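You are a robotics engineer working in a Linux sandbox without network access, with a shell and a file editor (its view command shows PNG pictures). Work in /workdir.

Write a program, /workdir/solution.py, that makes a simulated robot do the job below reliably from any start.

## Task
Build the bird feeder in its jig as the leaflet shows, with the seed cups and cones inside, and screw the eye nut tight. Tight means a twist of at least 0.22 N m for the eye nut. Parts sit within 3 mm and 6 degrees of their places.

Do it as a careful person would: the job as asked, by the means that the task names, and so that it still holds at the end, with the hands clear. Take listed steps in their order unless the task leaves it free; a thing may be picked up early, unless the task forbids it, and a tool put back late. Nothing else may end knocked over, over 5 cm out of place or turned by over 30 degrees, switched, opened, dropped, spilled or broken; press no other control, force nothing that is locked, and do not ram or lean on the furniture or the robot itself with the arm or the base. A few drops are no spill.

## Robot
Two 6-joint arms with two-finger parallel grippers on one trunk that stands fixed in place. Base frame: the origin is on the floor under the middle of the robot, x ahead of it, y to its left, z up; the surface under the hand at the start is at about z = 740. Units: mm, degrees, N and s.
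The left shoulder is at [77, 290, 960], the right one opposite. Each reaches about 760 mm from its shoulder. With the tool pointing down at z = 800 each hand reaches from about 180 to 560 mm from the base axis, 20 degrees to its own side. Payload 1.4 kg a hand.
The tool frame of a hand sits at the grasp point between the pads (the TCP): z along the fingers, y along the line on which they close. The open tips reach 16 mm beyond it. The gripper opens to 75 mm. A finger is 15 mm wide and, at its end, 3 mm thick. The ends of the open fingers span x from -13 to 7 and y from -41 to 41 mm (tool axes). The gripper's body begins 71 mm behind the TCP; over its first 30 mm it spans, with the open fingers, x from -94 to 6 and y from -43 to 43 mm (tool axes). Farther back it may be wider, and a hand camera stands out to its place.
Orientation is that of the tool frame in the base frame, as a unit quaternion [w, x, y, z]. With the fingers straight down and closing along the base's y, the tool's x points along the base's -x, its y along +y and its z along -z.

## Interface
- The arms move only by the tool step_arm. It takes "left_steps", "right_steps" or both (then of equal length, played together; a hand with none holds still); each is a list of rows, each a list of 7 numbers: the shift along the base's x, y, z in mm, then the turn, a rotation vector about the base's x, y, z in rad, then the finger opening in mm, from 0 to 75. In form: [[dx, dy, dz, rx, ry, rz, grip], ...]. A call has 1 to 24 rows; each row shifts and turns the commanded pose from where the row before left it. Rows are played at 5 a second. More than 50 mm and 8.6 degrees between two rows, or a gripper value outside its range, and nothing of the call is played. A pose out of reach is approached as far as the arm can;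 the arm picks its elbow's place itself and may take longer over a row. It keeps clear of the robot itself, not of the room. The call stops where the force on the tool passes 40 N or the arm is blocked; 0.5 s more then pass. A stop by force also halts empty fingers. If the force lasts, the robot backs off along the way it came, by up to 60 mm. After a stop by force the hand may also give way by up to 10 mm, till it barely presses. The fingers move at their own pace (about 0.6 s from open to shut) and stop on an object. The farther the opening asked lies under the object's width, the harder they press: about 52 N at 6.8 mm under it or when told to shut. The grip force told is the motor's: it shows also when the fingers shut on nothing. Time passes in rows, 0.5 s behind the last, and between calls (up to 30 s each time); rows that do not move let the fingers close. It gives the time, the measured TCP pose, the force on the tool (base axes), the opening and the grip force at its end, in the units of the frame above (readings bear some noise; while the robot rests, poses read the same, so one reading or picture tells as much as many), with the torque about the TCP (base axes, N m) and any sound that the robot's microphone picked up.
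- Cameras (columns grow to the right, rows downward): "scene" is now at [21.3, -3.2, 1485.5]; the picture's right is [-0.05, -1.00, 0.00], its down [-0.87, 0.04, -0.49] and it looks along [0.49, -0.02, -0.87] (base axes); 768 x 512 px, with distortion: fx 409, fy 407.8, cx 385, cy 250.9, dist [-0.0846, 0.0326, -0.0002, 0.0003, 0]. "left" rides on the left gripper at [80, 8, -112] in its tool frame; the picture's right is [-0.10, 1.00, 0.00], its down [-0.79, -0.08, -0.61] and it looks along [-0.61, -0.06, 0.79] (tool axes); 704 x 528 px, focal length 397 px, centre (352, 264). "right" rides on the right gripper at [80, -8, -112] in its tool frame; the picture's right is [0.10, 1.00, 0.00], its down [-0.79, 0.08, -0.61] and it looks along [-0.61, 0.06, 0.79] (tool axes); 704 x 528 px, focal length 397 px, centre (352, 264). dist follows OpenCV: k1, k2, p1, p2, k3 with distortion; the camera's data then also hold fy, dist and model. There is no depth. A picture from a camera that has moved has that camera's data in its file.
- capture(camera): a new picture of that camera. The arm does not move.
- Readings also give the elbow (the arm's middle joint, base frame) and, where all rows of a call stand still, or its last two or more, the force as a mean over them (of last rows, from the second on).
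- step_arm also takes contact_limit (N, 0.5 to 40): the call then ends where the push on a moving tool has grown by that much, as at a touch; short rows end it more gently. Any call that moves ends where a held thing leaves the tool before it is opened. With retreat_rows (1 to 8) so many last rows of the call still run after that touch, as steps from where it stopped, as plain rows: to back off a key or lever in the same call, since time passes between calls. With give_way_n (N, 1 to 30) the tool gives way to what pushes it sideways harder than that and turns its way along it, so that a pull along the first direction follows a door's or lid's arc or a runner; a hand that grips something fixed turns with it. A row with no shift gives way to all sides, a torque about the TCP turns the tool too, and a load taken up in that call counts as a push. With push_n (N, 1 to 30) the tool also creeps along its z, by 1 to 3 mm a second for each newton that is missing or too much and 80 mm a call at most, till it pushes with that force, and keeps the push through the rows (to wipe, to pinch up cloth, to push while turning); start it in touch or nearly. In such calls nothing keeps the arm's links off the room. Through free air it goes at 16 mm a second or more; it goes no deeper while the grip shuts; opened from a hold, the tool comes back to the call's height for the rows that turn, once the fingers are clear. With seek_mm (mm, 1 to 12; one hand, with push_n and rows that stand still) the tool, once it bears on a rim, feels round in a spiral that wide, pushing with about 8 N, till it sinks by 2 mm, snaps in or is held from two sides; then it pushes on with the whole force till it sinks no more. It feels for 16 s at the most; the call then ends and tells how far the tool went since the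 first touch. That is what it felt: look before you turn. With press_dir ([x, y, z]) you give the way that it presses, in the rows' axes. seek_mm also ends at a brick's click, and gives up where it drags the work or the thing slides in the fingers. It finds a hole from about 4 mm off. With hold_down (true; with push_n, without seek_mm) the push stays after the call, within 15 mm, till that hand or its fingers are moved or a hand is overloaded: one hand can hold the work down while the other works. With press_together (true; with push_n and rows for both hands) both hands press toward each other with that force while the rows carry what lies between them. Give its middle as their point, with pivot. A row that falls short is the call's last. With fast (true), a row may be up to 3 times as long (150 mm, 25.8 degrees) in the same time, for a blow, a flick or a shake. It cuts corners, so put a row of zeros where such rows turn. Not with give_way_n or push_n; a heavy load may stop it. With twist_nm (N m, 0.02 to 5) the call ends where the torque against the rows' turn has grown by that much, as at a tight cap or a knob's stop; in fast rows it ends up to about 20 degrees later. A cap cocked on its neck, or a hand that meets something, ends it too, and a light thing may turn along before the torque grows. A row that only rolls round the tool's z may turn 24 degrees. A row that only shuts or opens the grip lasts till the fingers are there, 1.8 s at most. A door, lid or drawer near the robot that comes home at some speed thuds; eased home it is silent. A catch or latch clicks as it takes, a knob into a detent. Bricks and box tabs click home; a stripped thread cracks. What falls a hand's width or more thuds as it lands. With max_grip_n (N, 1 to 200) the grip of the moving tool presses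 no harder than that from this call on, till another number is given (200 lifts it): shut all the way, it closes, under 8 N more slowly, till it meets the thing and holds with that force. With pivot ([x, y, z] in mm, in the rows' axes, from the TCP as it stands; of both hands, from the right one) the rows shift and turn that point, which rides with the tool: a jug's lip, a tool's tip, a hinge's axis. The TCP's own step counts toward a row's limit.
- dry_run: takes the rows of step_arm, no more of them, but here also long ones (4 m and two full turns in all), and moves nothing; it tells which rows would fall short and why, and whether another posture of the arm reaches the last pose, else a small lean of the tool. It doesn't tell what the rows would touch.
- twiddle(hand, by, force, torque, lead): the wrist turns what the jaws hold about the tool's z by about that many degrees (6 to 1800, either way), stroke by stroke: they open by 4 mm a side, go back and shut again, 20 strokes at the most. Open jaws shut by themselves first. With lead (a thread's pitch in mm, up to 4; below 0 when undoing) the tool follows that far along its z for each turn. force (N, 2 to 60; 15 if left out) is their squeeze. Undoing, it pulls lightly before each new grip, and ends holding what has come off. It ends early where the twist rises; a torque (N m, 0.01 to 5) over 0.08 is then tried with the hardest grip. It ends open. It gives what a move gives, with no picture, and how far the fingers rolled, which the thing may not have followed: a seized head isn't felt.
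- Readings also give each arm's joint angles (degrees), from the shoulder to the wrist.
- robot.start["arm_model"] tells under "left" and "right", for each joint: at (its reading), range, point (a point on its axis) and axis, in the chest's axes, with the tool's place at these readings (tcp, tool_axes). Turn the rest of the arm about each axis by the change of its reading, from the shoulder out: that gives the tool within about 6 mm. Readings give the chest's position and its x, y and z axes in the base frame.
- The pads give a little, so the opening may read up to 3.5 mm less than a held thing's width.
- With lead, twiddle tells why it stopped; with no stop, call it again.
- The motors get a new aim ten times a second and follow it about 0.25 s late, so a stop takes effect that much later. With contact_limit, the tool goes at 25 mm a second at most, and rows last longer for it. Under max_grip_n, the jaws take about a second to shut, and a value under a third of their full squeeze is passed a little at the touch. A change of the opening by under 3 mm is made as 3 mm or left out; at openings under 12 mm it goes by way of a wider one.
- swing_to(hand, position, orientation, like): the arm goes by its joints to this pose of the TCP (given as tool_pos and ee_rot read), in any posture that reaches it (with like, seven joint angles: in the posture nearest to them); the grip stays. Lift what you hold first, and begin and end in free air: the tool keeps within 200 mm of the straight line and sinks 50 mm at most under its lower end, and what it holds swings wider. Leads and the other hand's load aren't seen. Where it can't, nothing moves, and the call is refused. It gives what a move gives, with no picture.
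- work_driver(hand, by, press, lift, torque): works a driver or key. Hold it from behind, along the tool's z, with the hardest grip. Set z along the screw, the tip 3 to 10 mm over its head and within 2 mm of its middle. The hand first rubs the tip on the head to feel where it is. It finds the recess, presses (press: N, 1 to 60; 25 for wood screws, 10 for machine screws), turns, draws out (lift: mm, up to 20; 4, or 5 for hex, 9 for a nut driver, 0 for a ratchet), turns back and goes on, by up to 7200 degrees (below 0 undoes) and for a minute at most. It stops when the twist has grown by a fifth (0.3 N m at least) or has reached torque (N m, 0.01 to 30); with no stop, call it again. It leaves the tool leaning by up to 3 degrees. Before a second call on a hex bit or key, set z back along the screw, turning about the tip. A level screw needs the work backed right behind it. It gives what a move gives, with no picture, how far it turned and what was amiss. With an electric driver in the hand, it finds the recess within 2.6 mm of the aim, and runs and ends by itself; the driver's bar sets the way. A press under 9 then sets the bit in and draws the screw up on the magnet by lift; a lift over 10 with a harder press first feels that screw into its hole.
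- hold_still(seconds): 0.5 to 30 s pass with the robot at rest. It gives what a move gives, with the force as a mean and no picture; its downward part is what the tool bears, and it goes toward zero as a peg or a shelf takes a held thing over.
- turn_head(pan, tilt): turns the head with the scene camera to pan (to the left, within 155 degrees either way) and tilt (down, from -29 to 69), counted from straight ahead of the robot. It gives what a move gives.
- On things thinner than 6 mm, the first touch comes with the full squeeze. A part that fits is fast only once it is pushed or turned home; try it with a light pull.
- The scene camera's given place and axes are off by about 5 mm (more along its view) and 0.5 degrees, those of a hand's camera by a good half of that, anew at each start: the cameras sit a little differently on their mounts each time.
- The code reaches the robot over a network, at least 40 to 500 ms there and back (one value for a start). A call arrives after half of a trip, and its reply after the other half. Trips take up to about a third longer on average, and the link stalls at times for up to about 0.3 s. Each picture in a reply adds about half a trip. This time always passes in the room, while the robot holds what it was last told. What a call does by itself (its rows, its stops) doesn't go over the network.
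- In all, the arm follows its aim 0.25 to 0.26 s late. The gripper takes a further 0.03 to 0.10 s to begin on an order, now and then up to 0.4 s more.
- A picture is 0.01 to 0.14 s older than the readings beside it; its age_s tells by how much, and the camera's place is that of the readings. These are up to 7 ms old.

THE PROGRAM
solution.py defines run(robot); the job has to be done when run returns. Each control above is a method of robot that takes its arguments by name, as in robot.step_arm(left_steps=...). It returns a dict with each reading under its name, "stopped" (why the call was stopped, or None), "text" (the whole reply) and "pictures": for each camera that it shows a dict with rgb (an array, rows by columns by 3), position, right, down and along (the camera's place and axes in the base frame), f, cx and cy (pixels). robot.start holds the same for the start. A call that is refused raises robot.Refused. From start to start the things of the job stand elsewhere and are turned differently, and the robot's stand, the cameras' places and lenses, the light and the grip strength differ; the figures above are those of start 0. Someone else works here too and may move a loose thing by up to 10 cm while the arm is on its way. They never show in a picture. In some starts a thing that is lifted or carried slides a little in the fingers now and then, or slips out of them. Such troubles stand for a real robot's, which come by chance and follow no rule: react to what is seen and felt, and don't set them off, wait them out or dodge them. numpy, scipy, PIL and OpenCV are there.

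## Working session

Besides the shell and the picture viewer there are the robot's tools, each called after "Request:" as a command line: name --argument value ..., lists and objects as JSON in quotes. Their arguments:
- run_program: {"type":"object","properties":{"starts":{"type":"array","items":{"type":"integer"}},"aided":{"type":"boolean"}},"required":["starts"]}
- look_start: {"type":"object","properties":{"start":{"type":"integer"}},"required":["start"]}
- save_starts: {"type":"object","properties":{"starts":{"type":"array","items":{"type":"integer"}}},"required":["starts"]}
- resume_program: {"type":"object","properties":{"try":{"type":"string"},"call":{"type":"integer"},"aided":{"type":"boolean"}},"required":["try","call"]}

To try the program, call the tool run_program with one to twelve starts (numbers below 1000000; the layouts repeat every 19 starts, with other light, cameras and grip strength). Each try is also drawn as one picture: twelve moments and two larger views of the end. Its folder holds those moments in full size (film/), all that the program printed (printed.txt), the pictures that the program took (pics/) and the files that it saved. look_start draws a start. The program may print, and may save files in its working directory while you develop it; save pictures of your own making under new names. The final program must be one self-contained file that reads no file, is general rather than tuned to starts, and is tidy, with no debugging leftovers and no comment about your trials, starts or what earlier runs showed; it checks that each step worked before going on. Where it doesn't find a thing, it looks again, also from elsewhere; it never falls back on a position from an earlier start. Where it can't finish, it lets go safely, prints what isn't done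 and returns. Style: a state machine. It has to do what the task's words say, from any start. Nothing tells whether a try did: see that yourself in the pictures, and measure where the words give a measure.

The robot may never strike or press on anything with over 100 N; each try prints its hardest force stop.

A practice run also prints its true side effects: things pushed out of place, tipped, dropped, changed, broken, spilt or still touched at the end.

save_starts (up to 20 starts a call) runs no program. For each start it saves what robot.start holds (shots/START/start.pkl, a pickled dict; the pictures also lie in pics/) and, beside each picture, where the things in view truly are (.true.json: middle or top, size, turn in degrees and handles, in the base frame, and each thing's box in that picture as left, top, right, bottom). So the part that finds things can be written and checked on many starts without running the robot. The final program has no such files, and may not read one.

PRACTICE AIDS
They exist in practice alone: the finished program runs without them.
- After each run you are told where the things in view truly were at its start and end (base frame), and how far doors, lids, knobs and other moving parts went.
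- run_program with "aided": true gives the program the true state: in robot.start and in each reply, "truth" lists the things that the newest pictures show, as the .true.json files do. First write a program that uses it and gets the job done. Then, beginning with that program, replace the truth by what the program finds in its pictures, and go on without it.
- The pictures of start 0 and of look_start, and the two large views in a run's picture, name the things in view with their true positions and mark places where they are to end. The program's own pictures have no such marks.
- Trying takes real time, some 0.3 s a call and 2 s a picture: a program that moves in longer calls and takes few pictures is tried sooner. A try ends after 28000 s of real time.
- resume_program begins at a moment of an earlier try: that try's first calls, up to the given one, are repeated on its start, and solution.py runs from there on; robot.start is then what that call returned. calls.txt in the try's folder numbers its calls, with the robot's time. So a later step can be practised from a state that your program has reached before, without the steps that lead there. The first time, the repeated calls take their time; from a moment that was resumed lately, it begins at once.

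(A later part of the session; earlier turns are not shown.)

```bash
cd /workdir; cat src/h_plan.py
```

```text
# ---------------------------------------------------------------- planning

FREE, WIDE, CELL, OVER_STRAYS = 14.0, 26.0, 16.0, TABLE_HEIGHT + 72
HAND_HULL = Convex(gripper(0).corners).corners


class Room:
    """All that a hand must keep clear of: small things as points, large ones as solids."""

    def __init__(self, bodies, solids=(), extra=()):
        self.solids = [(solid.shape, inverse(solid.pose)) for solid in solids]
        self.points = np.vstack([apply(body.pose, body.shape.skin) for body in bodies] + list(extra))
        index = (self.points / CELL).round().astype(int)
        _, first, self.cell_of = np.unique(index @ (1, 1 << 10, 1 << 20), return_index=True, return_inverse=True)
        self.cells = index[first] * CELL
        self.tree = cKDTree(self.points, 40, balanced_tree=False, compact_nodes=False)
        self.besides, self.sunk = np.zeros((0, 3)), 0.0

    def lifting(self, shape, pose):
        """The same room for a load that starts at this pose, which may lie within the margins of the solids."""
        room = copy.copy(self)
        room.sunk = max(0, *[2 - solid.distance(apply(place @ pose, shape.wire)).min()
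                             for solid, place in self.solids if solid not in (MAT, TABLE)])
        return room

    def and_part(self, shape, pose):
        """The same room with one more part in it, which counts for the hand alone."""
        room = copy.copy(self)
        room.besides = apply(pose, shape.skin)
        return room

    def ground(self, points):
        """The height of the mat if it lies under all the points, else that of the table."""
        low = points * (1, 1, 0) + (TABLE_HEIGHT + 1) * Z
        on_mat = any(solid is MAT and solid.distance(apply(back, low)).max() < 0 for solid, back in self.solids)
        return TABLE_HEIGHT + on_mat * (MAT_TOP - TABLE_TOP)

    def clear_of(self, shape, pose, most=FREE, sunk=0.0):
        """How far the shape at this pose is from everything, up to the most that matters."""
        back, reach = inverse(pose), most + 0.87 * CELL
        near = np.linalg.norm(self.cells - apply(pose, shape.centre), axis=1) < shape.radius + reach
        near[near] = shape.distance(apply(back, self.cells[near])) < reach
        points = np.vstack([self.points[near[self.cell_of]], self.besides]) if near.any() else self.besides
        own = apply(pose, shape.wire)
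        return min([shape.distance(apply(back, points)).min(initial=most)]
                   + [solid.distance(apply(place, own)).min() + sunk for solid, place in self.solids])

    def around(self, arm, q, opening, load=None, most=FREE):
        """The room left round an arm in this posture; load is (shape, pose in the tool)."""
        pose, centres = arm.pose_at(q), arm.balls_at(q)
        distances = np.min([self.tree.query(centres, distance_upper_bound=45 + most)[0]]
                           + [solid.distance(apply(place, centres)) for solid, place in self.solids], axis=0)
        nearest = min((distances - BALL_RADII)[2:].min(), self.clear_of(gripper(round(opening)), pose, most))
        return nearest if load is None else min(nearest, self.clear_of(load[0], pose @ load[1], most, self.sunk))

    def clearance(self, arm, pose, opening, load=None):
        """The room left round an arm with its tool at this pose, which must be within its reach."""
        q = arm.joints(pose)
        return self.around(arm, q, opening, load) if slack(q) >= -1.5 else -np.inf

    def way_out(self, arm, pose, directions, opening, load, need):
        """The end of the first straight way from the pose into free room, if need be with the tool leaning more and more."""
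        start = self.clearance(arm, pose, opening, load)
        level = unit(np.cross(pose[:3, 3] - arm_base(arm.hand), Z))
        for lean, direction in itertools.product((0, 0.003), directions) if start >= need else ():
            for distance in (6, 13, 21, 30, 40, 52, 66, 82, 100, 120):
                end = nudged(pose, np.r_[unit(direction), lean * level] * distance)
                clear = self.clearance(arm, end, opening, load)
                if clear < max(need, min(start - 1, 3)):
                    break
                if clear >= FREE and distance > 20:
                    return end
        return None


@dataclass(eq=False)
class Links:
    """An arm's links as a solid, with a margin."""
    centres: np.ndarray

    def distance(self, points):
        return (cdist(points, self.centres) - BALL_RADII).min(1) - 10


def arm_skin(arm, pose, opening):
    """Points that stand a little out from the arm with its tool at this pose; those of its links come first."""
    balls = arm.balls_at(arm.joints(pose))[:, None] + SPHERE * (BALL_RADII[:, None, None] + 15)
    hand = apply(pose, gripper(round(opening)).skin)
    return [balls.reshape(-1, 3), hand, (hand[::12, None] + 15 * SPHERE[:12]).reshape(-1, 3)]


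def passable(room, arm, start, end, opening, load, margin):
    """Whether the arm keeps the margin on the straight line between two postures; near a tight end, less will do."""
    count = int((abs(end - start) @ (9, 9, 7, 5, 4, 2.5)) / (margin + 10)) + 2
    ends = [room.around(arm, q, opening, load, margin + 2) - 2 for q in (start, end)]
    need = np.minimum(np.minimum(ends[0] + 3 * np.arange(count), ends[1] + 3 * np.arange(count)[::-1]), margin)
    postures, order = np.linspace(start, end, count), np.argsort((np.arange(count) * 0.618 + 0.5) % 1)
    return all(room.around(arm, postures[k], opening, load, margin) >= need[k] for k in order)


def route(room, arm, goal, opening, load=None):
    """Postures that lead the arm from where it is to the goal posture without touching anything, or None."""
    def raised(q, height):
        pose = arm.pose_at(q)
        home = unit((arm_base(arm.hand) - pose[:3, 3]) * (1, 1, 0))
        return [arm.joints(moved(pose, height * (Z + share * home))) for share in (0, 0.8)] + [q - (0, height / 8, 0, 0, 0, 0)]

    nodes, verdicts = [arm.q, goal], {}
    for margin, heights, strays in ((WIDE, (), 0), (WIDE, (40, 90, 160), 6), (10, (), 0), (10, (25, 220), 30), (6, (60,), 40)):
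        fresh = [q for end in nodes[:2] for height in heights for q in raised(end, height)]
        fresh += [arm.q + RNG.random(6) * (goal - arm.q) + RNG.normal((0, -18, -10, 0, 0, 0), (10, 12, 15, 15, 12, 25))
                  for _ in range(strays)]
        nodes += [q for q in fresh if slack(q) > 0 and room.around(arm, q, opening, load, WIDE) >= max(margin, FREE)]
        verdicts = {pair: good for pair, good in verdicts.items() if good}
        table = np.array(nodes)
        lengths = np.linalg.norm((table[:, None] - table) * (1, 1, 1, 0.6, 0.6, 0.5), axis=2) + 6
        for _ in range(30 if margin == WIDE else 120):
            before, path = dijkstra(lengths, indices=1, return_predecessors=True)[1], [0]
            if before[0] < 0:
                break
            while path[-1] != 1:
                path.append(before[path[-1]])
            for a, b in itertools.pairwise(path):
                if (a, b) not in verdicts:
                    verdicts[a, b] = passable(room, arm, nodes[a], nodes[b], opening, load, margin)
                if not verdicts[a, b]:
                    lengths[a, b] = lengths[b, a] = np.inf
                    break
            else:
                return [nodes[k] for k in path[1:]]
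    return None


def viewpoints(arm, target, distances=(230, 280), rises=(15, 30, 45, 60, 80)):
    """Tool poses within reach from which the hand's camera sees the target above the fingers."""
    aim = frame(arm.mount[:3, 3], rotation(np.radians(-19) * Y))
    poses = np.array([shift(*target) @ turn(Z, azimuth) for azimuth in range(0, 360, 20)])[:, None] @ np.array(
        [turn(Y, 90 + rise) @ turn(Z, roll) @ shift(z=-distance) @ inverse(aim)
         for rise in rises for roll in range(-135, 181, 45) for distance in distances])
    return poses[slack(arm.joints(poses)) > 4]


def stretch(room):
    """The cost of a posture that has so many degrees left to the nearest joint limit."""
    return np.where(room >= -1, 2 * np.exp(-room.clip(-2) / 8) + 3 * np.exp(-room.clip(-2) / 2), np.inf)


def cramp(room):
    """The cost of a hold that leaves the hand so many mm of room."""
    return 6 * np.exp(-np.maximum(room, -1) / 2.5)


# ---------------------------------------------------------------- ways to hold a part

@dataclass(eq=False)
class Hold:
    """A way to hold a part at one place, with the ends of the straight ways to it for the empty and the loaded hand."""
    arm: Arm
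    grasp: np.ndarray
    width: float
    part: np.ndarray
    opening: float
    empty_out: np.ndarray = None
    loaded_out: np.ndarray = None
    corner: np.ndarray = None
    stop: float = 0.0
    cost: float = 0.0

    @property
    def pose(self):
        return self.part @ self.grasp

    def outside(self, pose, loaded):
        """The end of the way out when the tool truly holds at this pose."""
        return nudged(pose, twist_between(self.pose, self.loaded_out if loaded else self.empty_out))

    def passes(self):
        """Poses on the ways to this hold for the empty and the loaded hand; the last one is at the corner."""
        return [nudged(a, twist_between(a, b) * share) for a, b in ((self.pose, self.empty_out), (self.corner, self.loaded_out))
                for share in (2 / 3, 1 / 3, 0)]

    def nearness(self, shape, body):
        """How near the hand, or the part of this shape in it, comes to the body on the ways to this hold."""
        points, hand = apply(body.pose, body.shape.skin), (gripper(round(self.opening)), np.eye(4))
        load = (shape, inverse(self.grasp))
        return min(solid.distance(apply(inverse(nudged(a, twist_between(a, b) * share) @ place), points)).min()
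                   for a, b, solids in ((self.pose, self.empty_out, [hand]), (self.pose, self.corner, [hand, load]),
                                        (self.corner, self.loaded_out, [hand, load]))
                   for share in np.linspace(0, 1, 5) for solid, place in solids)


class Spot:
    """A place where a part is taken or put, in one of some poses. It leaves against the way, and is free after the travel.

    The holds are worked out only as they are asked for. A grasp that is the only one may graze what is near.
    """

    def __init__(self, room, kind, grasps, poses, way=-Z, travel=0.0, gaps=(9, 6, 4), stops=(0,), costs=0.0):
        self.room, self.kind, self.grasps, self.way, self.travel, self.gaps = room, kind, grasps, np.array(way), travel, gaps
        self.poses = np.array([moved(pose, -self.way * stop) @ twin for stop in stops for pose in poses for twin in kind.twins])
        self.stops = np.repeat(stops, len(poses) * len(kind.twins))
        self.costs = (np.repeat(np.tile(np.ones(len(poses)) * costs, len(stops)), len(kind.twins))
                      + (self.stops > 0) + 0.2 * self.stops + 10 * (self.stops / max(travel, 9)).clip(0, 1) ** 4)
        self.need = 0.5 if len(grasps[0]) > 1 else -0.7
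        self.bounds, self.holds = {}, {}

    def bound(self, arm):
        """For each grasp and pose that is still in doubt, the least that its hold can cost."""
        if arm not in self.bounds:
            tools = self.poses[None] @ self.grasps[0][:, None]
            lean = np.degrees(np.arccos(-tools[..., 2, 2].clip(-1, 1)))
            ground = self.room.ground(apply(self.poses[0], self.kind.shape.corners))
            above = (tools[..., 2, :3] @ HAND_HULL.T).min(-1) + tools[..., 2, 3] - ground
            inside = arm.joints(tools)
            tools[..., :3, 3] += np.outer(np.minimum(self.stops - self.travel, 0) - 6, self.way)
            outside = arm.joints(tools)
            cost = (stretch(np.minimum(slack(inside), slack(outside))) + 3 * np.exp((35 - outside[..., 2].clip(0)) / 15)
                    + (lean / 45) ** 2 + cramp(above) / 2 + self.costs + arm.handicap)
            self.bounds[arm] = np.where((above > self.need) & (lean < 110), cost, np.inf)
        return self.bounds[arm]

    def lowest(self, arm):
        """For each grasp, the least that it can cost here."""
        costs = self.bound(arm).min(1)
        for (owner, index), hold in self.holds.items():
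            if owner is arm:
                costs[index] = min(costs[index], hold.cost)
        return costs

    def least(self, arm, index):
        """The least cost for this grasp, and its hold if that is settled."""
        bound, hold = self.bound(arm)[index].min(), self.holds.get((arm, index))
        return (hold.cost, hold) if hold and hold.cost <= bound + 0.5 + 0.2 * hold.cost else (bound, None)

    def check(self, arm, index):
        """Works out the cheapest hold of this grasp that is still in doubt."""
        bounds = self.bound(arm)[index]
        choice = bounds.argmin()
        hold = self.try_hold(arm, self.grasps[0][index], self.grasps[1][index], choice)
        if hold:
            hold.cost += bounds[choice]
            self.holds[arm, index] = min(hold, self.holds.get((arm, index), hold), key=lambda each: each.cost)
        bounds[choice] = np.inf

    def ranked(self, arm, limit=20.0):
        """The arm's holds here with their whole costs, the cheapest first."""
        own = self.grasps[2]
        queue = sorted((cost, index) for index, cost in enumerate(own + self.lowest(arm)) if cost < limit)
        while queue:
            _, index = heapq.heappop(queue)
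            cost, hold = self.least(arm, index)
            if hold:
                yield own[index] + cost, hold
            elif cost < limit:
                self.check(arm, index)
                heapq.heappush(queue, (own[index] + cost, index))

    def cheapest(self, arm):
        return list(itertools.islice(self.ranked(arm), 40))

    def try_hold(self, arm, grasp, width, choice):
        part, room = self.poses[choice], self.room
        pose, travel = part @ grasp, max(self.travel - self.stops[choice], 0) + 4
        if room.clearance(arm, pose, width + 2 * self.gaps[-1]) < self.need:
            return None
        least = min(room.clearance(arm, moved(pose, -self.way * step), width)
                    for step in np.linspace(0, travel, int(travel / 12) + 2))
        if least < self.need:
            return None
        back, home = -pose[:3, 2], unit((arm_base(arm.hand) - pose[:3, 3]) * (1, 1, 0))
        corner = moved(pose, -self.way * travel)
        loaded = room.way_out(arm, corner, (Z - self.way, Z, Z + home, Z + back, back, *(Z + 2 * s * X for s in SIGNS)),
                              width, (self.kind.shape, inverse(grasp)), self.need - 0.3)
        if loaded is None:
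            return None
        beside = room.and_part(self.kind.shape, part)
        for rank, spare in enumerate(self.gaps):
            opening = min(width + 2 * spare, 75)
            empty = beside.way_out(arm, pose, (back, back + Z, Z, -self.way), opening, None, self.need)
            if empty is not None:
                tight = min(least, room.clearance(arm, pose, opening))
                cost = 0.7 * rank + cramp(tight)
                return Hold(arm, grasp, width, part, opening, empty, loaded, corner, self.stops[choice], cost)
        return None


class InHand(Spot):
    """The spot of a part that is held already: it has that one hold."""

    def __init__(self, part, arms):
        grasp, width = inverse(part.in_hand), part.width + 1
        super().__init__(None, part.kind, [grasp[None], np.array([width]), np.zeros(1)], [part.pose])
        self.bounds = {arm: np.full((1, 1), np.inf) for arm in arms}
        self.holds = {(part.holder, 0): Hold(part.holder, grasp, width, part.pose, width)}


@dataclass
class Leg:
    """A part's next stretch of way: its cost with all that follows, the hold at its start and the hold at its end.

    The last hold is the one with which the part will reach its goal; a taker is the other hand's hold in a hand-over.
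    """
    cost: float
    first: Hold
    second: Hold
    last: Hold
    taker: Hold = None


def best_transfer(arms, source, target, limit=30.0):
    """The cheapest leg that takes a part from one spot to another in one hand, or None."""
    own = source.grasps[2]
    queue = sorted((cost, k, index) for k, arm in enumerate(arms)
                   for index, cost in enumerate(own + source.lowest(arm) + target.lowest(arm)) if cost < limit)
    best, patience = None, 0.2
    while queue and queue[0][0] + patience < limit:
        _, k, index = heapq.heappop(queue)
        (first, taken), (second, put) = source.least(arms[k], index), target.least(arms[k], index)
        cost = own[index] + first + second
        if cost < limit and taken and put:
            best, limit = Leg(cost, taken, put, put), cost
        elif cost < limit:
            if not queue or cost <= queue[0][0] + 0.2:
                (source if put else target).check(arms[k], index)
                patience += 0.03 * bool(best)
            heapq.heappush(queue, (cost, k, index))
    return best


def best_relay(arms, source, room, places, target=None):
    """The cheapest leg to one of the places (cost, pose) on the mat, from where the part can go on to the target."""
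    kind, options = source.kind, []
    for spot, arm in itertools.product(filter(None, (source, target)), arms):
        spot.cheapest(arm)
    for cost, pose in places:
        inward = Spot(room, kind, source.grasps, [pose], stops=(0, 3, 7, 14, 24, 36) if isinstance(source, InHand) else (0,), costs=cost)
        outward = Spot(room, kind, target.grasps if target else kind.grasps, [pose])
        legs = [(source, inward), (outward, target or outward)]
        options.append((sum(min((a.grasps[2] + a.lowest(arm) + b.lowest(arm)).min() for arm in arms) for a, b in legs), legs))
    for bound, legs in sorted(options, key=lambda option: option[0])[:14]:
        first = bound < 50 and best_transfer(arms, *legs[0])
        onward = first and target and best_transfer(arms, *legs[1])
        if onward:
            return Leg(first.cost + onward.cost, first.first, first.second, onward.last)
        if first and not target:
            return first
    return None


MEETINGS = np.array([frame(place, axes) for place in itertools.product((270, 330, 390), (-150, -50, 50, 150), (900, 970, 1040))
                     for axes in Rotation.random(500, random_state=2).as_matrix()])


def hands_apart(a, b):
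    """Whether two open hands keep clear of each other in these holds on one part, and as either backs out."""
    between, skin = inverse(a.grasp) @ b.grasp, gripper(round(b.opening)).skin
    return all(gripper(round(a.opening)).distance(apply(shift(z=first) @ between @ shift(z=-second), skin[::stride])).min()
               > 7 + (first + second) / 5
               for first, second, stride in ((0, 0, 9), (0, 0, 1), (25, 0, 2), (55, 0, 2), (0, 25, 2), (0, 55, 2)))


def meet(room, kind, giver, taker):
    """Finds a place in the air where both arms can hold the part so, and completes the holds; returns its cost."""
    pair = (giver, taker)
    costs = sum(stretch(slack(hold.arm.joints(MEETINGS @ hold.grasp)) - 8) for hold in pair) + (MEETINGS[:, 2, 3] - 900) / 300
    for k in np.argsort(costs)[:30] if costs.min() < np.inf else ():
        for hold in pair:
            hold.part = MEETINGS[k]
            hold.loaded_out, hold.empty_out = hold.pose, hold.pose @ shift(z=-60)
        links = [Room([], (), arm_skin(hold.arm, hold.pose, hold.opening)[:1]) for hold in pair[::-1]]
        if all(min(room.clearance(hold.arm, pose, hold.opening, (kind.shape, inverse(hold.grasp))),
                   other.clearance(hold.arm, pose, hold.opening)) >= FREE
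               for hold, other in zip(pair, links) for pose in (hold.pose, hold.empty_out)):
            return costs[k]
    return np.inf


def best_handover(arms, source, room, target):
    """The cheapest leg on which one hand passes the part in the air to the other, which can bring it to the target."""
    kind, best = source.kind, None
    for giving, taking in (arms, arms[::-1]):
        firsts = source.cheapest(giving)
        lasts = target.cheapest(taking) if firsts else []
        pairs = sorted(((a + b, first, last, twin) for a, first in firsts for b, last in lasts for twin in kind.twins[::len(kind.twins) // 8 or 1]),
                       key=lambda pair: pair[0])
        tries = 0
        for cost, first, last, twin in pairs:
            if best and cost > best.cost - 1 or tries > 12:
                break
            giver = Hold(giving, first.grasp, first.width, None, first.width + 14)
            taker = Hold(taking, twin @ last.grasp, last.width, None, last.width + 18)
            if hands_apart(giver, taker):
                cost, tries = cost + meet(room, kind, giver, taker), tries + 1
                if cost < (best.cost if best else np.inf):
                    best = Leg(cost, first, giver, last, taker)
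    return best
```

```bash
cd /workdir; cat src/a_head.py src/c_arm.py src/e_drive.py
```

```text
"""Builds the bird feeder in its jig, step by step as the leaflet shows."""
import contextlib
import copy
import heapq
import itertools
from dataclasses import dataclass
from functools import cached_property, lru_cache

import cv2
import numpy as np
from scipy.sparse.csgraph import dijkstra
from scipy.spatial import ConvexHull, cKDTree
from scipy.spatial.distance import cdist
from scipy.spatial.transform import Rotation

HANDS = ("left", "right")
X, Y, Z = np.eye(3)
RNG = np.random.default_rng(1)
SPHERE = Rotation.random(120, random_state=1).apply(Z)


# ---------------------------------------------------------------- poses (4 x 4, mm)

def unit(v):
    return v / np.maximum(np.linalg.norm(v, axis=-1, keepdims=True), 1e-9)


def rotation(vector):
    return cv2.Rodrigues(np.asarray(vector, float))[0]


def rotation_vector(matrix):
    return Rotation.from_matrix(matrix).as_rotvec()


def frame(position=(0, 0, 0), axes=None):
    pose = np.eye(4)
    pose[:3, 3] = position
    if axes is not None:
        pose[:3, :3] = axes
    return pose


def shift(x=0.0, y=0.0, z=0.0):
    return frame((x, y, z))


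def turn(axis, degrees):
    return frame(axes=rotation(axis * np.radians(degrees)))


def inverse(pose):
    return frame(-pose[:3, :3].T @ pose[:3, 3], pose[:3, :3].T)


def apply(pose, points):
    return points @ pose[:3, :3].T + pose[:3, 3]


def moved(pose, offset):
    return frame(pose[:3, 3] + offset, pose[:3, :3])


def nudged(pose, twist):
    """The pose shifted by twist[:3] and turned by twist[3:] about its own origin (base axes)."""
    return frame(pose[:3, 3] + twist[:3], rotation(twist[3:]) @ pose[:3, :3])


def twist_between(start, end):
    return np.r_[end[:3, 3] - start[:3, 3], rotation_vector(end[:3, :3] @ start[:3, :3].T)]


def gap(a, b):
    """Distance (mm) and angle (degrees) between two poses."""
    twist = twist_between(a, b)
    return np.linalg.norm(twist[:3]), np.degrees(np.linalg.norm(twist[3:]))


def unspun(pose, like):
    """The pose, turned about its own z to be nearest to another."""
    relative = pose[:3, :3].T @ like[:3, :3]
    return pose @ turn(Z, np.degrees(np.arctan2(relative[1, 0] - relative[0, 1], relative[0, 0] + relative[1, 1])))


def spread(mm, degrees):
    """Covariance of a twist."""
    return np.diag(np.r_[np.ones(3) * mm, np.radians(np.ones(3) * degrees)] ** 2)


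def blend(expected, doubt, seen, blur):
    """The pose between one that is expected and one that is seen, each with its covariance."""
    return nudged(expected, doubt @ np.linalg.solve(doubt + blur, twist_between(expected, seen)))


def skew(v):
    return np.array([[0, -v[2], v[1]], [v[2], 0, -v[0]], [-v[1], v[0], 0]])


def lever(offset):
    """Maps a twist about one point to the same motion about a point that far off."""
    matrix = np.eye(6)
    matrix[:3, 3:] = -skew(offset)
    return matrix



# ---------------------------------------------------------------- the arms' geometry

UPPER_ARM, FOREARM, FOREARM_BEND, WRIST_LINK = 264.0, 252.24, 13.76, 74.0
TCP_FROM_WRIST = np.array([44.0, 0.0, 166.3])
LOWEST = np.array([-140.0, -80.0, 23.0, -85.0, 8.0, -114.0])
HIGHEST = np.array([165.0, 110.0, 165.0, 85.0, 172.0, 114.0])
PARKED = np.array([[-32.0, 2, 99, 69, 90, -30], [-40, -5, 95, 69, 90, -30], [-15, -10, 105, 69, 90, -15]])
SIDE = {"left": -1, "right": 1}
AJAR, EMPTY = 14, 1.5


def arm_base(hand):
    return np.array([60.0, -300.0 * SIDE[hand], 960.1])


def joint_frames(hand, q):
    """The frame behind each joint, and last that of the tool."""
    side = SIDE[hand]
    steps = (frame(arm_base(hand)) @ turn(Z, side * q[0]),
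             shift(20) @ turn(Y, q[1]),
             shift(z=UPPER_ARM) @ turn(Y, q[2] - FOREARM_BEND),
             shift(z=FOREARM) @ turn(Y, q[3] + FOREARM_BEND),
             shift(z=WRIST_LINK) @ turn(X, side * (q[4] - 90)),
             turn(Z, side * q[5]),
             frame(TCP_FROM_WRIST))
    return np.array(list(itertools.accumulate(steps, np.matmul)))


def tool_pose(hand, q):
    return joint_frames(hand, q)[-1]


def jacobian(hand, q):
    """The tool's twist for one degree of each joint."""
    frames = joint_frames(hand, q)
    axes = frames[range(6), :3, (2, 1, 1, 1, 0, 2)] * np.array([SIDE[hand], 1, 1, 1, SIDE[hand], SIDE[hand]])[:, None]
    return np.vstack([np.cross(axes, frames[6, :3, 3] - frames[:6, :3, 3]).T, axes.T]) * np.pi / 180


def joints_for(hand, poses):
    """The joint angles that give these tool poses; beyond its reach the elbow's angle runs out of range."""
    side, axes = SIDE[hand], poses[..., :3, :3]
    wrist = poses[..., :3, 3] - axes @ TCP_FROM_WRIST - arm_base(hand)
    yaw = np.arctan2(wrist[..., 1], wrist[..., 0])
    cos, sin = np.cos(yaw)[..., None], np.sin(yaw)[..., None]
    ahead, across = cos * axes[..., 0, :] + sin * axes[..., 1, :], cos * axes[..., 1, :] - sin * axes[..., 0, :]
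    pitch = np.arctan2(ahead[..., 2], axes[..., 2, 2]) % (2 * np.pi)
    out = np.hypot(wrist[..., 0], wrist[..., 1]) - 20 - WRIST_LINK * np.sin(pitch)
    up = wrist[..., 2] - WRIST_LINK * np.cos(pitch)
    fold = (out ** 2 + up ** 2 - UPPER_ARM ** 2 - FOREARM ** 2) / (2 * UPPER_ARM * FOREARM)
    elbow = np.arccos(fold.clip(-1, 1))
    shoulder = np.arctan2(out, up) - np.arctan2(FOREARM * np.sin(elbow), UPPER_ARM + FOREARM * np.cos(elbow))
    q = np.degrees(np.stack([side * yaw, shoulder, elbow, pitch - shoulder - elbow,
                             -side * np.arcsin(across[..., 2].clip(-1, 1)),
                             side * np.arctan2(across[..., 0], across[..., 1])], -1))
    q[..., 2] -= 100 * np.maximum(fold - 1, 0)
    return q + (0, 0, FOREARM_BEND, -FOREARM_BEND, 90, 0)


def slack(q):
    """Degrees to the nearest joint limit; those of the wrist count for less as two of its axes come into line."""
    spare = np.minimum(q - LOWEST, HIGHEST - q)
    spare[..., 3::2] = np.minimum(spare[..., 3::2], spare[..., 3::2] * abs(np.sin(np.radians(q[..., 4:5]))))
    return spare.min(-1)


def within_limits(hand, q):
    """The posture within the joints' limits that brings the tool nearest to where this one would."""
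    low, high, weights = LOWEST - 1.8, HIGHEST + 1.8, np.repeat((1, 90), 3)
    nearest = q.clip(low, high)
    for _ in range(4 * (nearest != q).any()):
        rows = jacobian(hand, nearest) * weights[:, None] * ((low < nearest) & (nearest < high))
        error = twist_between(tool_pose(hand, nearest), tool_pose(hand, q)) * weights
        nearest = (nearest + np.linalg.solve(rows.T @ rows + 0.1 * np.eye(6), rows.T @ error)).clip(low, high)
    return nearest


def read_pose(reply, hand):
    return frame(reply[hand + "_tool_pos"], Rotation.from_quat(np.roll(reply[hand + "_ee_rot"], -1)).as_matrix())


def picture_pose(picture):
    axes = Rotation.from_matrix(np.array([picture[k] for k in ("right", "down", "along")]).T).as_matrix()
    return frame(picture["position"], axes)


FINGER = ((16.1, -2.7, 5.1, 0.1, 2.6), (14.1, -6.0, 5.6, 0, 3.0), (-2.1, -20.9, 5.7, 0.2, 5.8), (-11.9, -30.0, 5.8, 0.9, 7.6),
          (-26.0, -42.2, 5.8, 1.7, 13.4), (-34.5, -52.9, 5.9, 2.8, 19.5), (-44.2, -66.6, 5.9, 4.6, 28.6))


def finger(sign, opening):
    """The pieces of one finger, from its cross-sections: z, back, front, inner face, outer face."""
    return [Convex([(x, sign * (opening / 2 + y), z) for z, back, front, *faces in pair for x in (back, front) for y in faces])
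            for pair in zip(FINGER, FINGER[1:])]


PALM = [box((-97, 9), both(48), (-104, -68)), box((-94, 6), both(45), (-68, -56)), rod(32, (-200, -104), shift(-44), 10)]
HAND_CAMERA = [box((-20, 80), both(14), (-129, -114)),
               Convex(apply(shift(80, 0, -112) @ turn(Y, -38), box(both(14), both(23), (-24, 2)).corners))]


@lru_cache(None)
def gripper(opening, camera=True):
    ends = [box(xs, sign * (opening / 2 + np.array(ys)), zs) for sign in (-1, 1)
            for xs, ys, zs in (((-9.5, 6), (0, 3), (4, 16)), ((-91, 6), (4.6, 30), (-56, -44)))]
    return Shape(*finger(-1, opening), *finger(1, opening), *ends, *PALM, *HAND_CAMERA * camera, spacing=3)


BALLS = ([(1, (0, 0, z), 45) for z in (90, 150, 210)] + [(2, (0, 0, 0), 60)]
         + [(2, (-58 * (1 - k), 0, 14 + 238 * k), 44) for k in np.linspace(0, 1, 7)]
         + [(3, (0, 0, 50), 42), (3, (-55, 0, WRIST_LINK), 42), (4, (0, 0, 0), 40)])
BALL_LINKS, BALL_PLACES, BALL_RADII = (np.array(column) for column in zip(*BALLS))


@lru_cache(None)
def robot_stand(pad=0, front=0):
    """The stand with the arms' feet, grown by a pad, and at its front by another."""
    return Shape(box((-70, 166 + front), both(425 + pad), (760, 860 + pad / 2)), rod(45 + pad, (860, 1560), shift(-40)),
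                 *[rod(50 + pad, (860, 1010), shift(*arm_base(hand)[:2])) for hand in HANDS])


def ball_centres(hand, q):
    """The middles of the balls that stand for the arm's links."""
    frames = joint_frames(hand, q)[BALL_LINKS]
    return np.einsum("nij,nj->ni", frames[:, :3, :3], BALL_PLACES) + frames[:, :3, 3]


# ---------------------------------------------------------------- driving the arms

DEAD_BAND = np.array([0.14, 0.27, 0.32, 0.58, 0.52, 0.52])
STIFFNESS = np.array([6, 7.5, 7, 0.25, 0.2, 0.17])
QUIVER = DEAD_BAND * np.array([[1, 1, -1, 1, 1, 1], [-1, 1, -1, 1, -1, -1], [-1, -1, 1, -1, -1, -1], [1, -1, 1, -1, 1, 1]])


class Trouble(Exception):
    """A move could not be made, or did not end as it should."""


def nominal_mount(hand):
    """The hand's camera in the tool frame."""
    place = np.array([80.0, -8.0 * SIDE[hand], -112.0])
    along = unit(np.array([0, 0, -9.0]) - place)
    right = unit(np.cross(along, Z))
    return frame(place, np.array([right, np.cross(along, right), along]).T)


def sag(q):
    """Degrees by which the links give under their own weight, unseen by the motors."""
    upper, fore, wrist = np.moveaxis(np.radians(np.cumsum(q[..., 1:4], -1) - (0, FOREARM_BEND, 0)), -1, 0)
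    roll = np.radians(q[..., 4] - 90)
    outer = (0.95 + 0.5 * np.cos(roll)) * np.sin(wrist)
    inner = outer + 4.3 * np.sin(fore)
    torques = [0 * roll, inner + 6.5 * np.sin(upper), inner, outer, 0.5 * np.cos(wrist) * np.sin(roll), 0 * roll]
    return np.stack(torques, -1) * (0, 0.05, 0.07, 0.25, 0.67, 0)


def eased(count):
    """The share of a way that is done after each of so many rows, with a gentle start and end."""
    speed = np.minimum(np.minimum(np.arange(1, count + 1), np.arange(count, 0, -1)) / 3, 1)
    return np.cumsum(speed) / speed.sum()


class Arm:
    """One arm: its readings, and a Kalman filter for how far it truly stands from them.

    The filter holds the joints' offsets, their drift with posture and their play, and twists of the base and of the tool.
    """

    DRIFT = np.array([0.06, 0.06, 0.08, 0.13, 0.13, 0.13])
    PLAY = np.array([0.08, 0.06, 0.06, 0.07, 0.07, 0.06])
    BACKLASH = np.array([0.11, 0.06, 0.03, 0.03, 0.06, 0.04])
    WORK = shift(450, 0, 780)

    def __init__(self, hand, reply):
        self.hand, self.mount = hand, nominal_mount(hand)
        self.state = np.zeros(30)
        self.state[22] = np.radians(-0.8)
        self.cov = np.diag(np.r_[1, 1, 1.2, 2.2, 2.5, 2.2, self.DRIFT, self.PLAY, 9, 9, 4, np.radians([0.35, 0.6, 0.35]),
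                                 1, 1, 1, np.radians([0.3] * 3)] ** 2)
        self.q = self.aim = joints_for(hand, read_pose(reply, hand))
        self.told_mount = inverse(read_pose(reply, hand)) @ picture_pose(reply["pictures"][hand])
        self.grip, self.heading, self.aim_doubt, self.handicap = 75.0, np.zeros(6), 4.0, 0.0
        self.read(reply)

    def read(self, reply):
        self.width = reply[self.hand + "_grip_width"]
        self.force, self.moment = np.array(reply[self.hand + "_wrist_force"]), np.array(reply[self.hand + "_moment"])
        self.stands_at(read_pose(reply, self.hand))

    def stands_at(self, reading):
        q = joints_for(self.hand, reading)
        travel = np.linalg.norm(q - self.q)
        self.forget(slice(6, 12), np.exp(-travel / 60), self.DRIFT)
        self.heading = (self.heading + (q - self.q) / 0.2).clip(-1, 1)
        self.aim_doubt = min(self.aim_doubt + (travel / 20) ** 2, 4)
        self.q = q

    def forget(self, group, kept, size):
        self.state[group] *= kept
        self.cov[group] *= kept
        self.cov[:, group] *= kept
        self.cov[group, group] += np.diag((1 - kept ** 2) * size ** 2)

    @property
    def offsets(self):
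        return self.state[:18].reshape(3, 6).sum(0) - self.BACKLASH * self.heading

    @property
    def base(self):
        return nudged(self.WORK, self.state[18:24]) @ inverse(self.WORK)

    def pose_at(self, q):
        return self.base @ tool_pose(self.hand, q + self.offsets + sag(q)) @ nudged(np.eye(4), self.state[24:])

    def balls_at(self, q):
        return apply(self.base, ball_centres(self.hand, q + self.offsets + sag(q)))

    @property
    def pose(self):
        return self.pose_at(self.q)

    def joints(self, poses):
        """The readings at which the tool truly has these poses."""
        q = joints_for(self.hand, inverse(self.base) @ poses @ inverse(nudged(np.eye(4), self.state[24:]))) - self.offsets
        return q - sag(q)

    def strain(self, point, force):
        """How far the joints' aims must lie beyond them for this force (N) to act at the point."""
        rows = lever(point - self.pose[:3, 3]) @ jacobian(self.hand, self.q)
        return force @ rows[:3] * 0.18 / np.pi / STIFFNESS

    def camera(self):
        """The camera's pose, its covariance, and how it depends on the filter's state."""
        tool, joints = self.pose, jacobian(self.hand, self.q + self.offsets)
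        camera = tool @ self.mount
        rows = lever(camera[:3, 3] - tool[:3, 3]) @ np.hstack(
            [joints, joints, joints, lever(tool[:3, 3] - self.WORK[:3, 3]), np.kron(np.eye(2), tool[:3, :3])])
        return camera, rows @ self.cov @ rows.T + spread(0.12, 0.03), rows

    def learn(self, pose, cov):
        """Takes in where a picture has shown the camera to be."""
        camera, before, rows = self.camera()
        gain = self.cov @ rows.T @ np.linalg.inv(before)
        self.state += gain @ twist_between(camera, pose)
        self.cov -= gain @ (before - cov) @ gain.T


class Drive:
    """Sends the arms along paths of joint angles, and makes up for what the joints' friction holds back."""

    def __init__(self, robot):
        self.robot, self.time = robot, 0.0
        self.arms = [Arm(hand, robot.start) for hand in HANDS]

    def other(self, arm):
        return self.arms[1 - self.arms.index(arm)]

    def step(self, arm, twists, **options):
        rows = [[*map(float, twist), float(arm.grip)] for twist in twists]
        reply = self.robot.step_arm(**{arm.hand + "_steps": rows}, **options)
        self.time = reply["time_s"] - self.robot.start["time_s"]
        for each in self.arms:
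            each.read(reply)
        return reply

    def play(self, arm, aims, **options):
        """Gives the joints these aims, one a row."""
        aims = [within_limits(arm.hand, q) for q in aims]
        commands = [tool_pose(arm.hand, q) for q in (arm.aim, *aims)]
        twists = []
        for twist in map(twist_between, commands, commands[1:]):
            count = int(max(np.linalg.norm(twist[:3]) / 49, np.degrees(np.linalg.norm(twist[3:])) / 8.5)) + 1
            twists += [twist / count] * count
        arm.forget(slice(12, 18), 0.0, arm.PLAY)
        for first in range(0, len(twists), 24):
            reply = self.step(arm, twists[first:first + 24], **options)
            if reply["stopped"] or "out of reach" in reply["text"]:
                arm.aim, arm.aim_doubt = arm.q, 4.0
                raise Trouble(reply["stopped"] or "a pose was out of reach")
        arm.aim = aims[-1]

    def follow(self, arm, path, **options):
        """Plays a path of postures through free air, leading each joint by its dead band."""
        postures = np.vstack([arm.q, *path, path[-1]])
        leads = [arm.aim - arm.q]
        for change in np.diff(postures, axis=0):
            leads.append(np.where(abs(change) > 0.02, np.sign(change) * DEAD_BAND, leads[-1].clip(-DEAD_BAND, DEAD_BAND)))
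        self.play(arm, (postures + leads)[1:], **options)

    def sweep(self, arm, postures, pace=38.0):
        """Goes through the postures, on straight lines of the joints, with a gentle start and end."""
        corners = np.vstack([arm.q, *postures])
        fine = np.vstack([np.linspace(a, b, 40)[1:] for a, b in zip(corners, corners[1:])])
        tools = [tool_pose(arm.hand, q) for q in np.vstack([arm.q, fine])]
        spent = np.cumsum([max(mm / pace, degrees / 6.5, 1e-6) for mm, degrees in map(gap, tools, tools[1:])])
        times = eased(int(spent[-1]) + 4) * spent[-1]
        self.follow(arm, np.array([np.interp(times, np.r_[0, spent], np.r_[first, column])
                                   for first, column in zip(arm.q, fine.T)]).T)

    def line(self, arm, *goals, pace=5.0, **options):
        """Moves the tool through the goals on straight lines, by at most pace mm a row."""
        poses = []
        for start, goal in zip((arm.pose, *goals), goals):
            twist, (mm, degrees) = twist_between(start, goal), gap(start, goal)
            count = int(max(mm, 2 * degrees) / pace) + 1
            poses += [nudged(start, twist * (k + 1) / count) for k in range(count)]
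        self.follow(arm, arm.joints(np.array(poses)), **options)

    def glide(self, arm, goal, rows=2, strain=0.0, **options):
        """Moves the aims to the goal while they quiver less and less, so that friction holds no joint back."""
        end = arm.joints(goal) + strain
        sizes = np.r_[np.linspace(1.5, 1.2, rows + 2), 1.1, 1.0, 0.9, 0.8, 0.7, 0.5, 0, 0]
        shares = np.minimum(np.arange(1, len(sizes) + 1) / rows, 1)[:, None]
        self.play(arm, arm.aim + shares * (end - arm.aim) + sizes[:, None] * np.resize(QUIVER, (len(sizes), 6)), **options)

    def rub(self, arm, goals, strain):
        """Moves the quivering aims through the goals, one a row."""
        self.play(arm, arm.joints(np.array(goals)) + strain + 1.3 * np.resize(QUIVER, (len(goals), 6)))

    def settle(self, arm, goal, rows=2):
        """Glides to a goal in free air; where the joints then stand tells something of where their aims truly are."""
        self.glide(arm, goal, rows)
        if np.linalg.norm(arm.force) < 8:
            gain = arm.aim_doubt / (arm.aim_doubt + 1)
            arm.aim, arm.aim_doubt = arm.aim + gain * (arm.q - arm.aim), gain + 0.02

    def relax(self, arm):
        self.play(arm, [arm.q] * 2)

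    def set_grip(self, arm, opening, **options):
        arm.grip = float(np.clip(opening, 0, 75))
        self.step(arm, np.zeros((1, 6)), **options)
```

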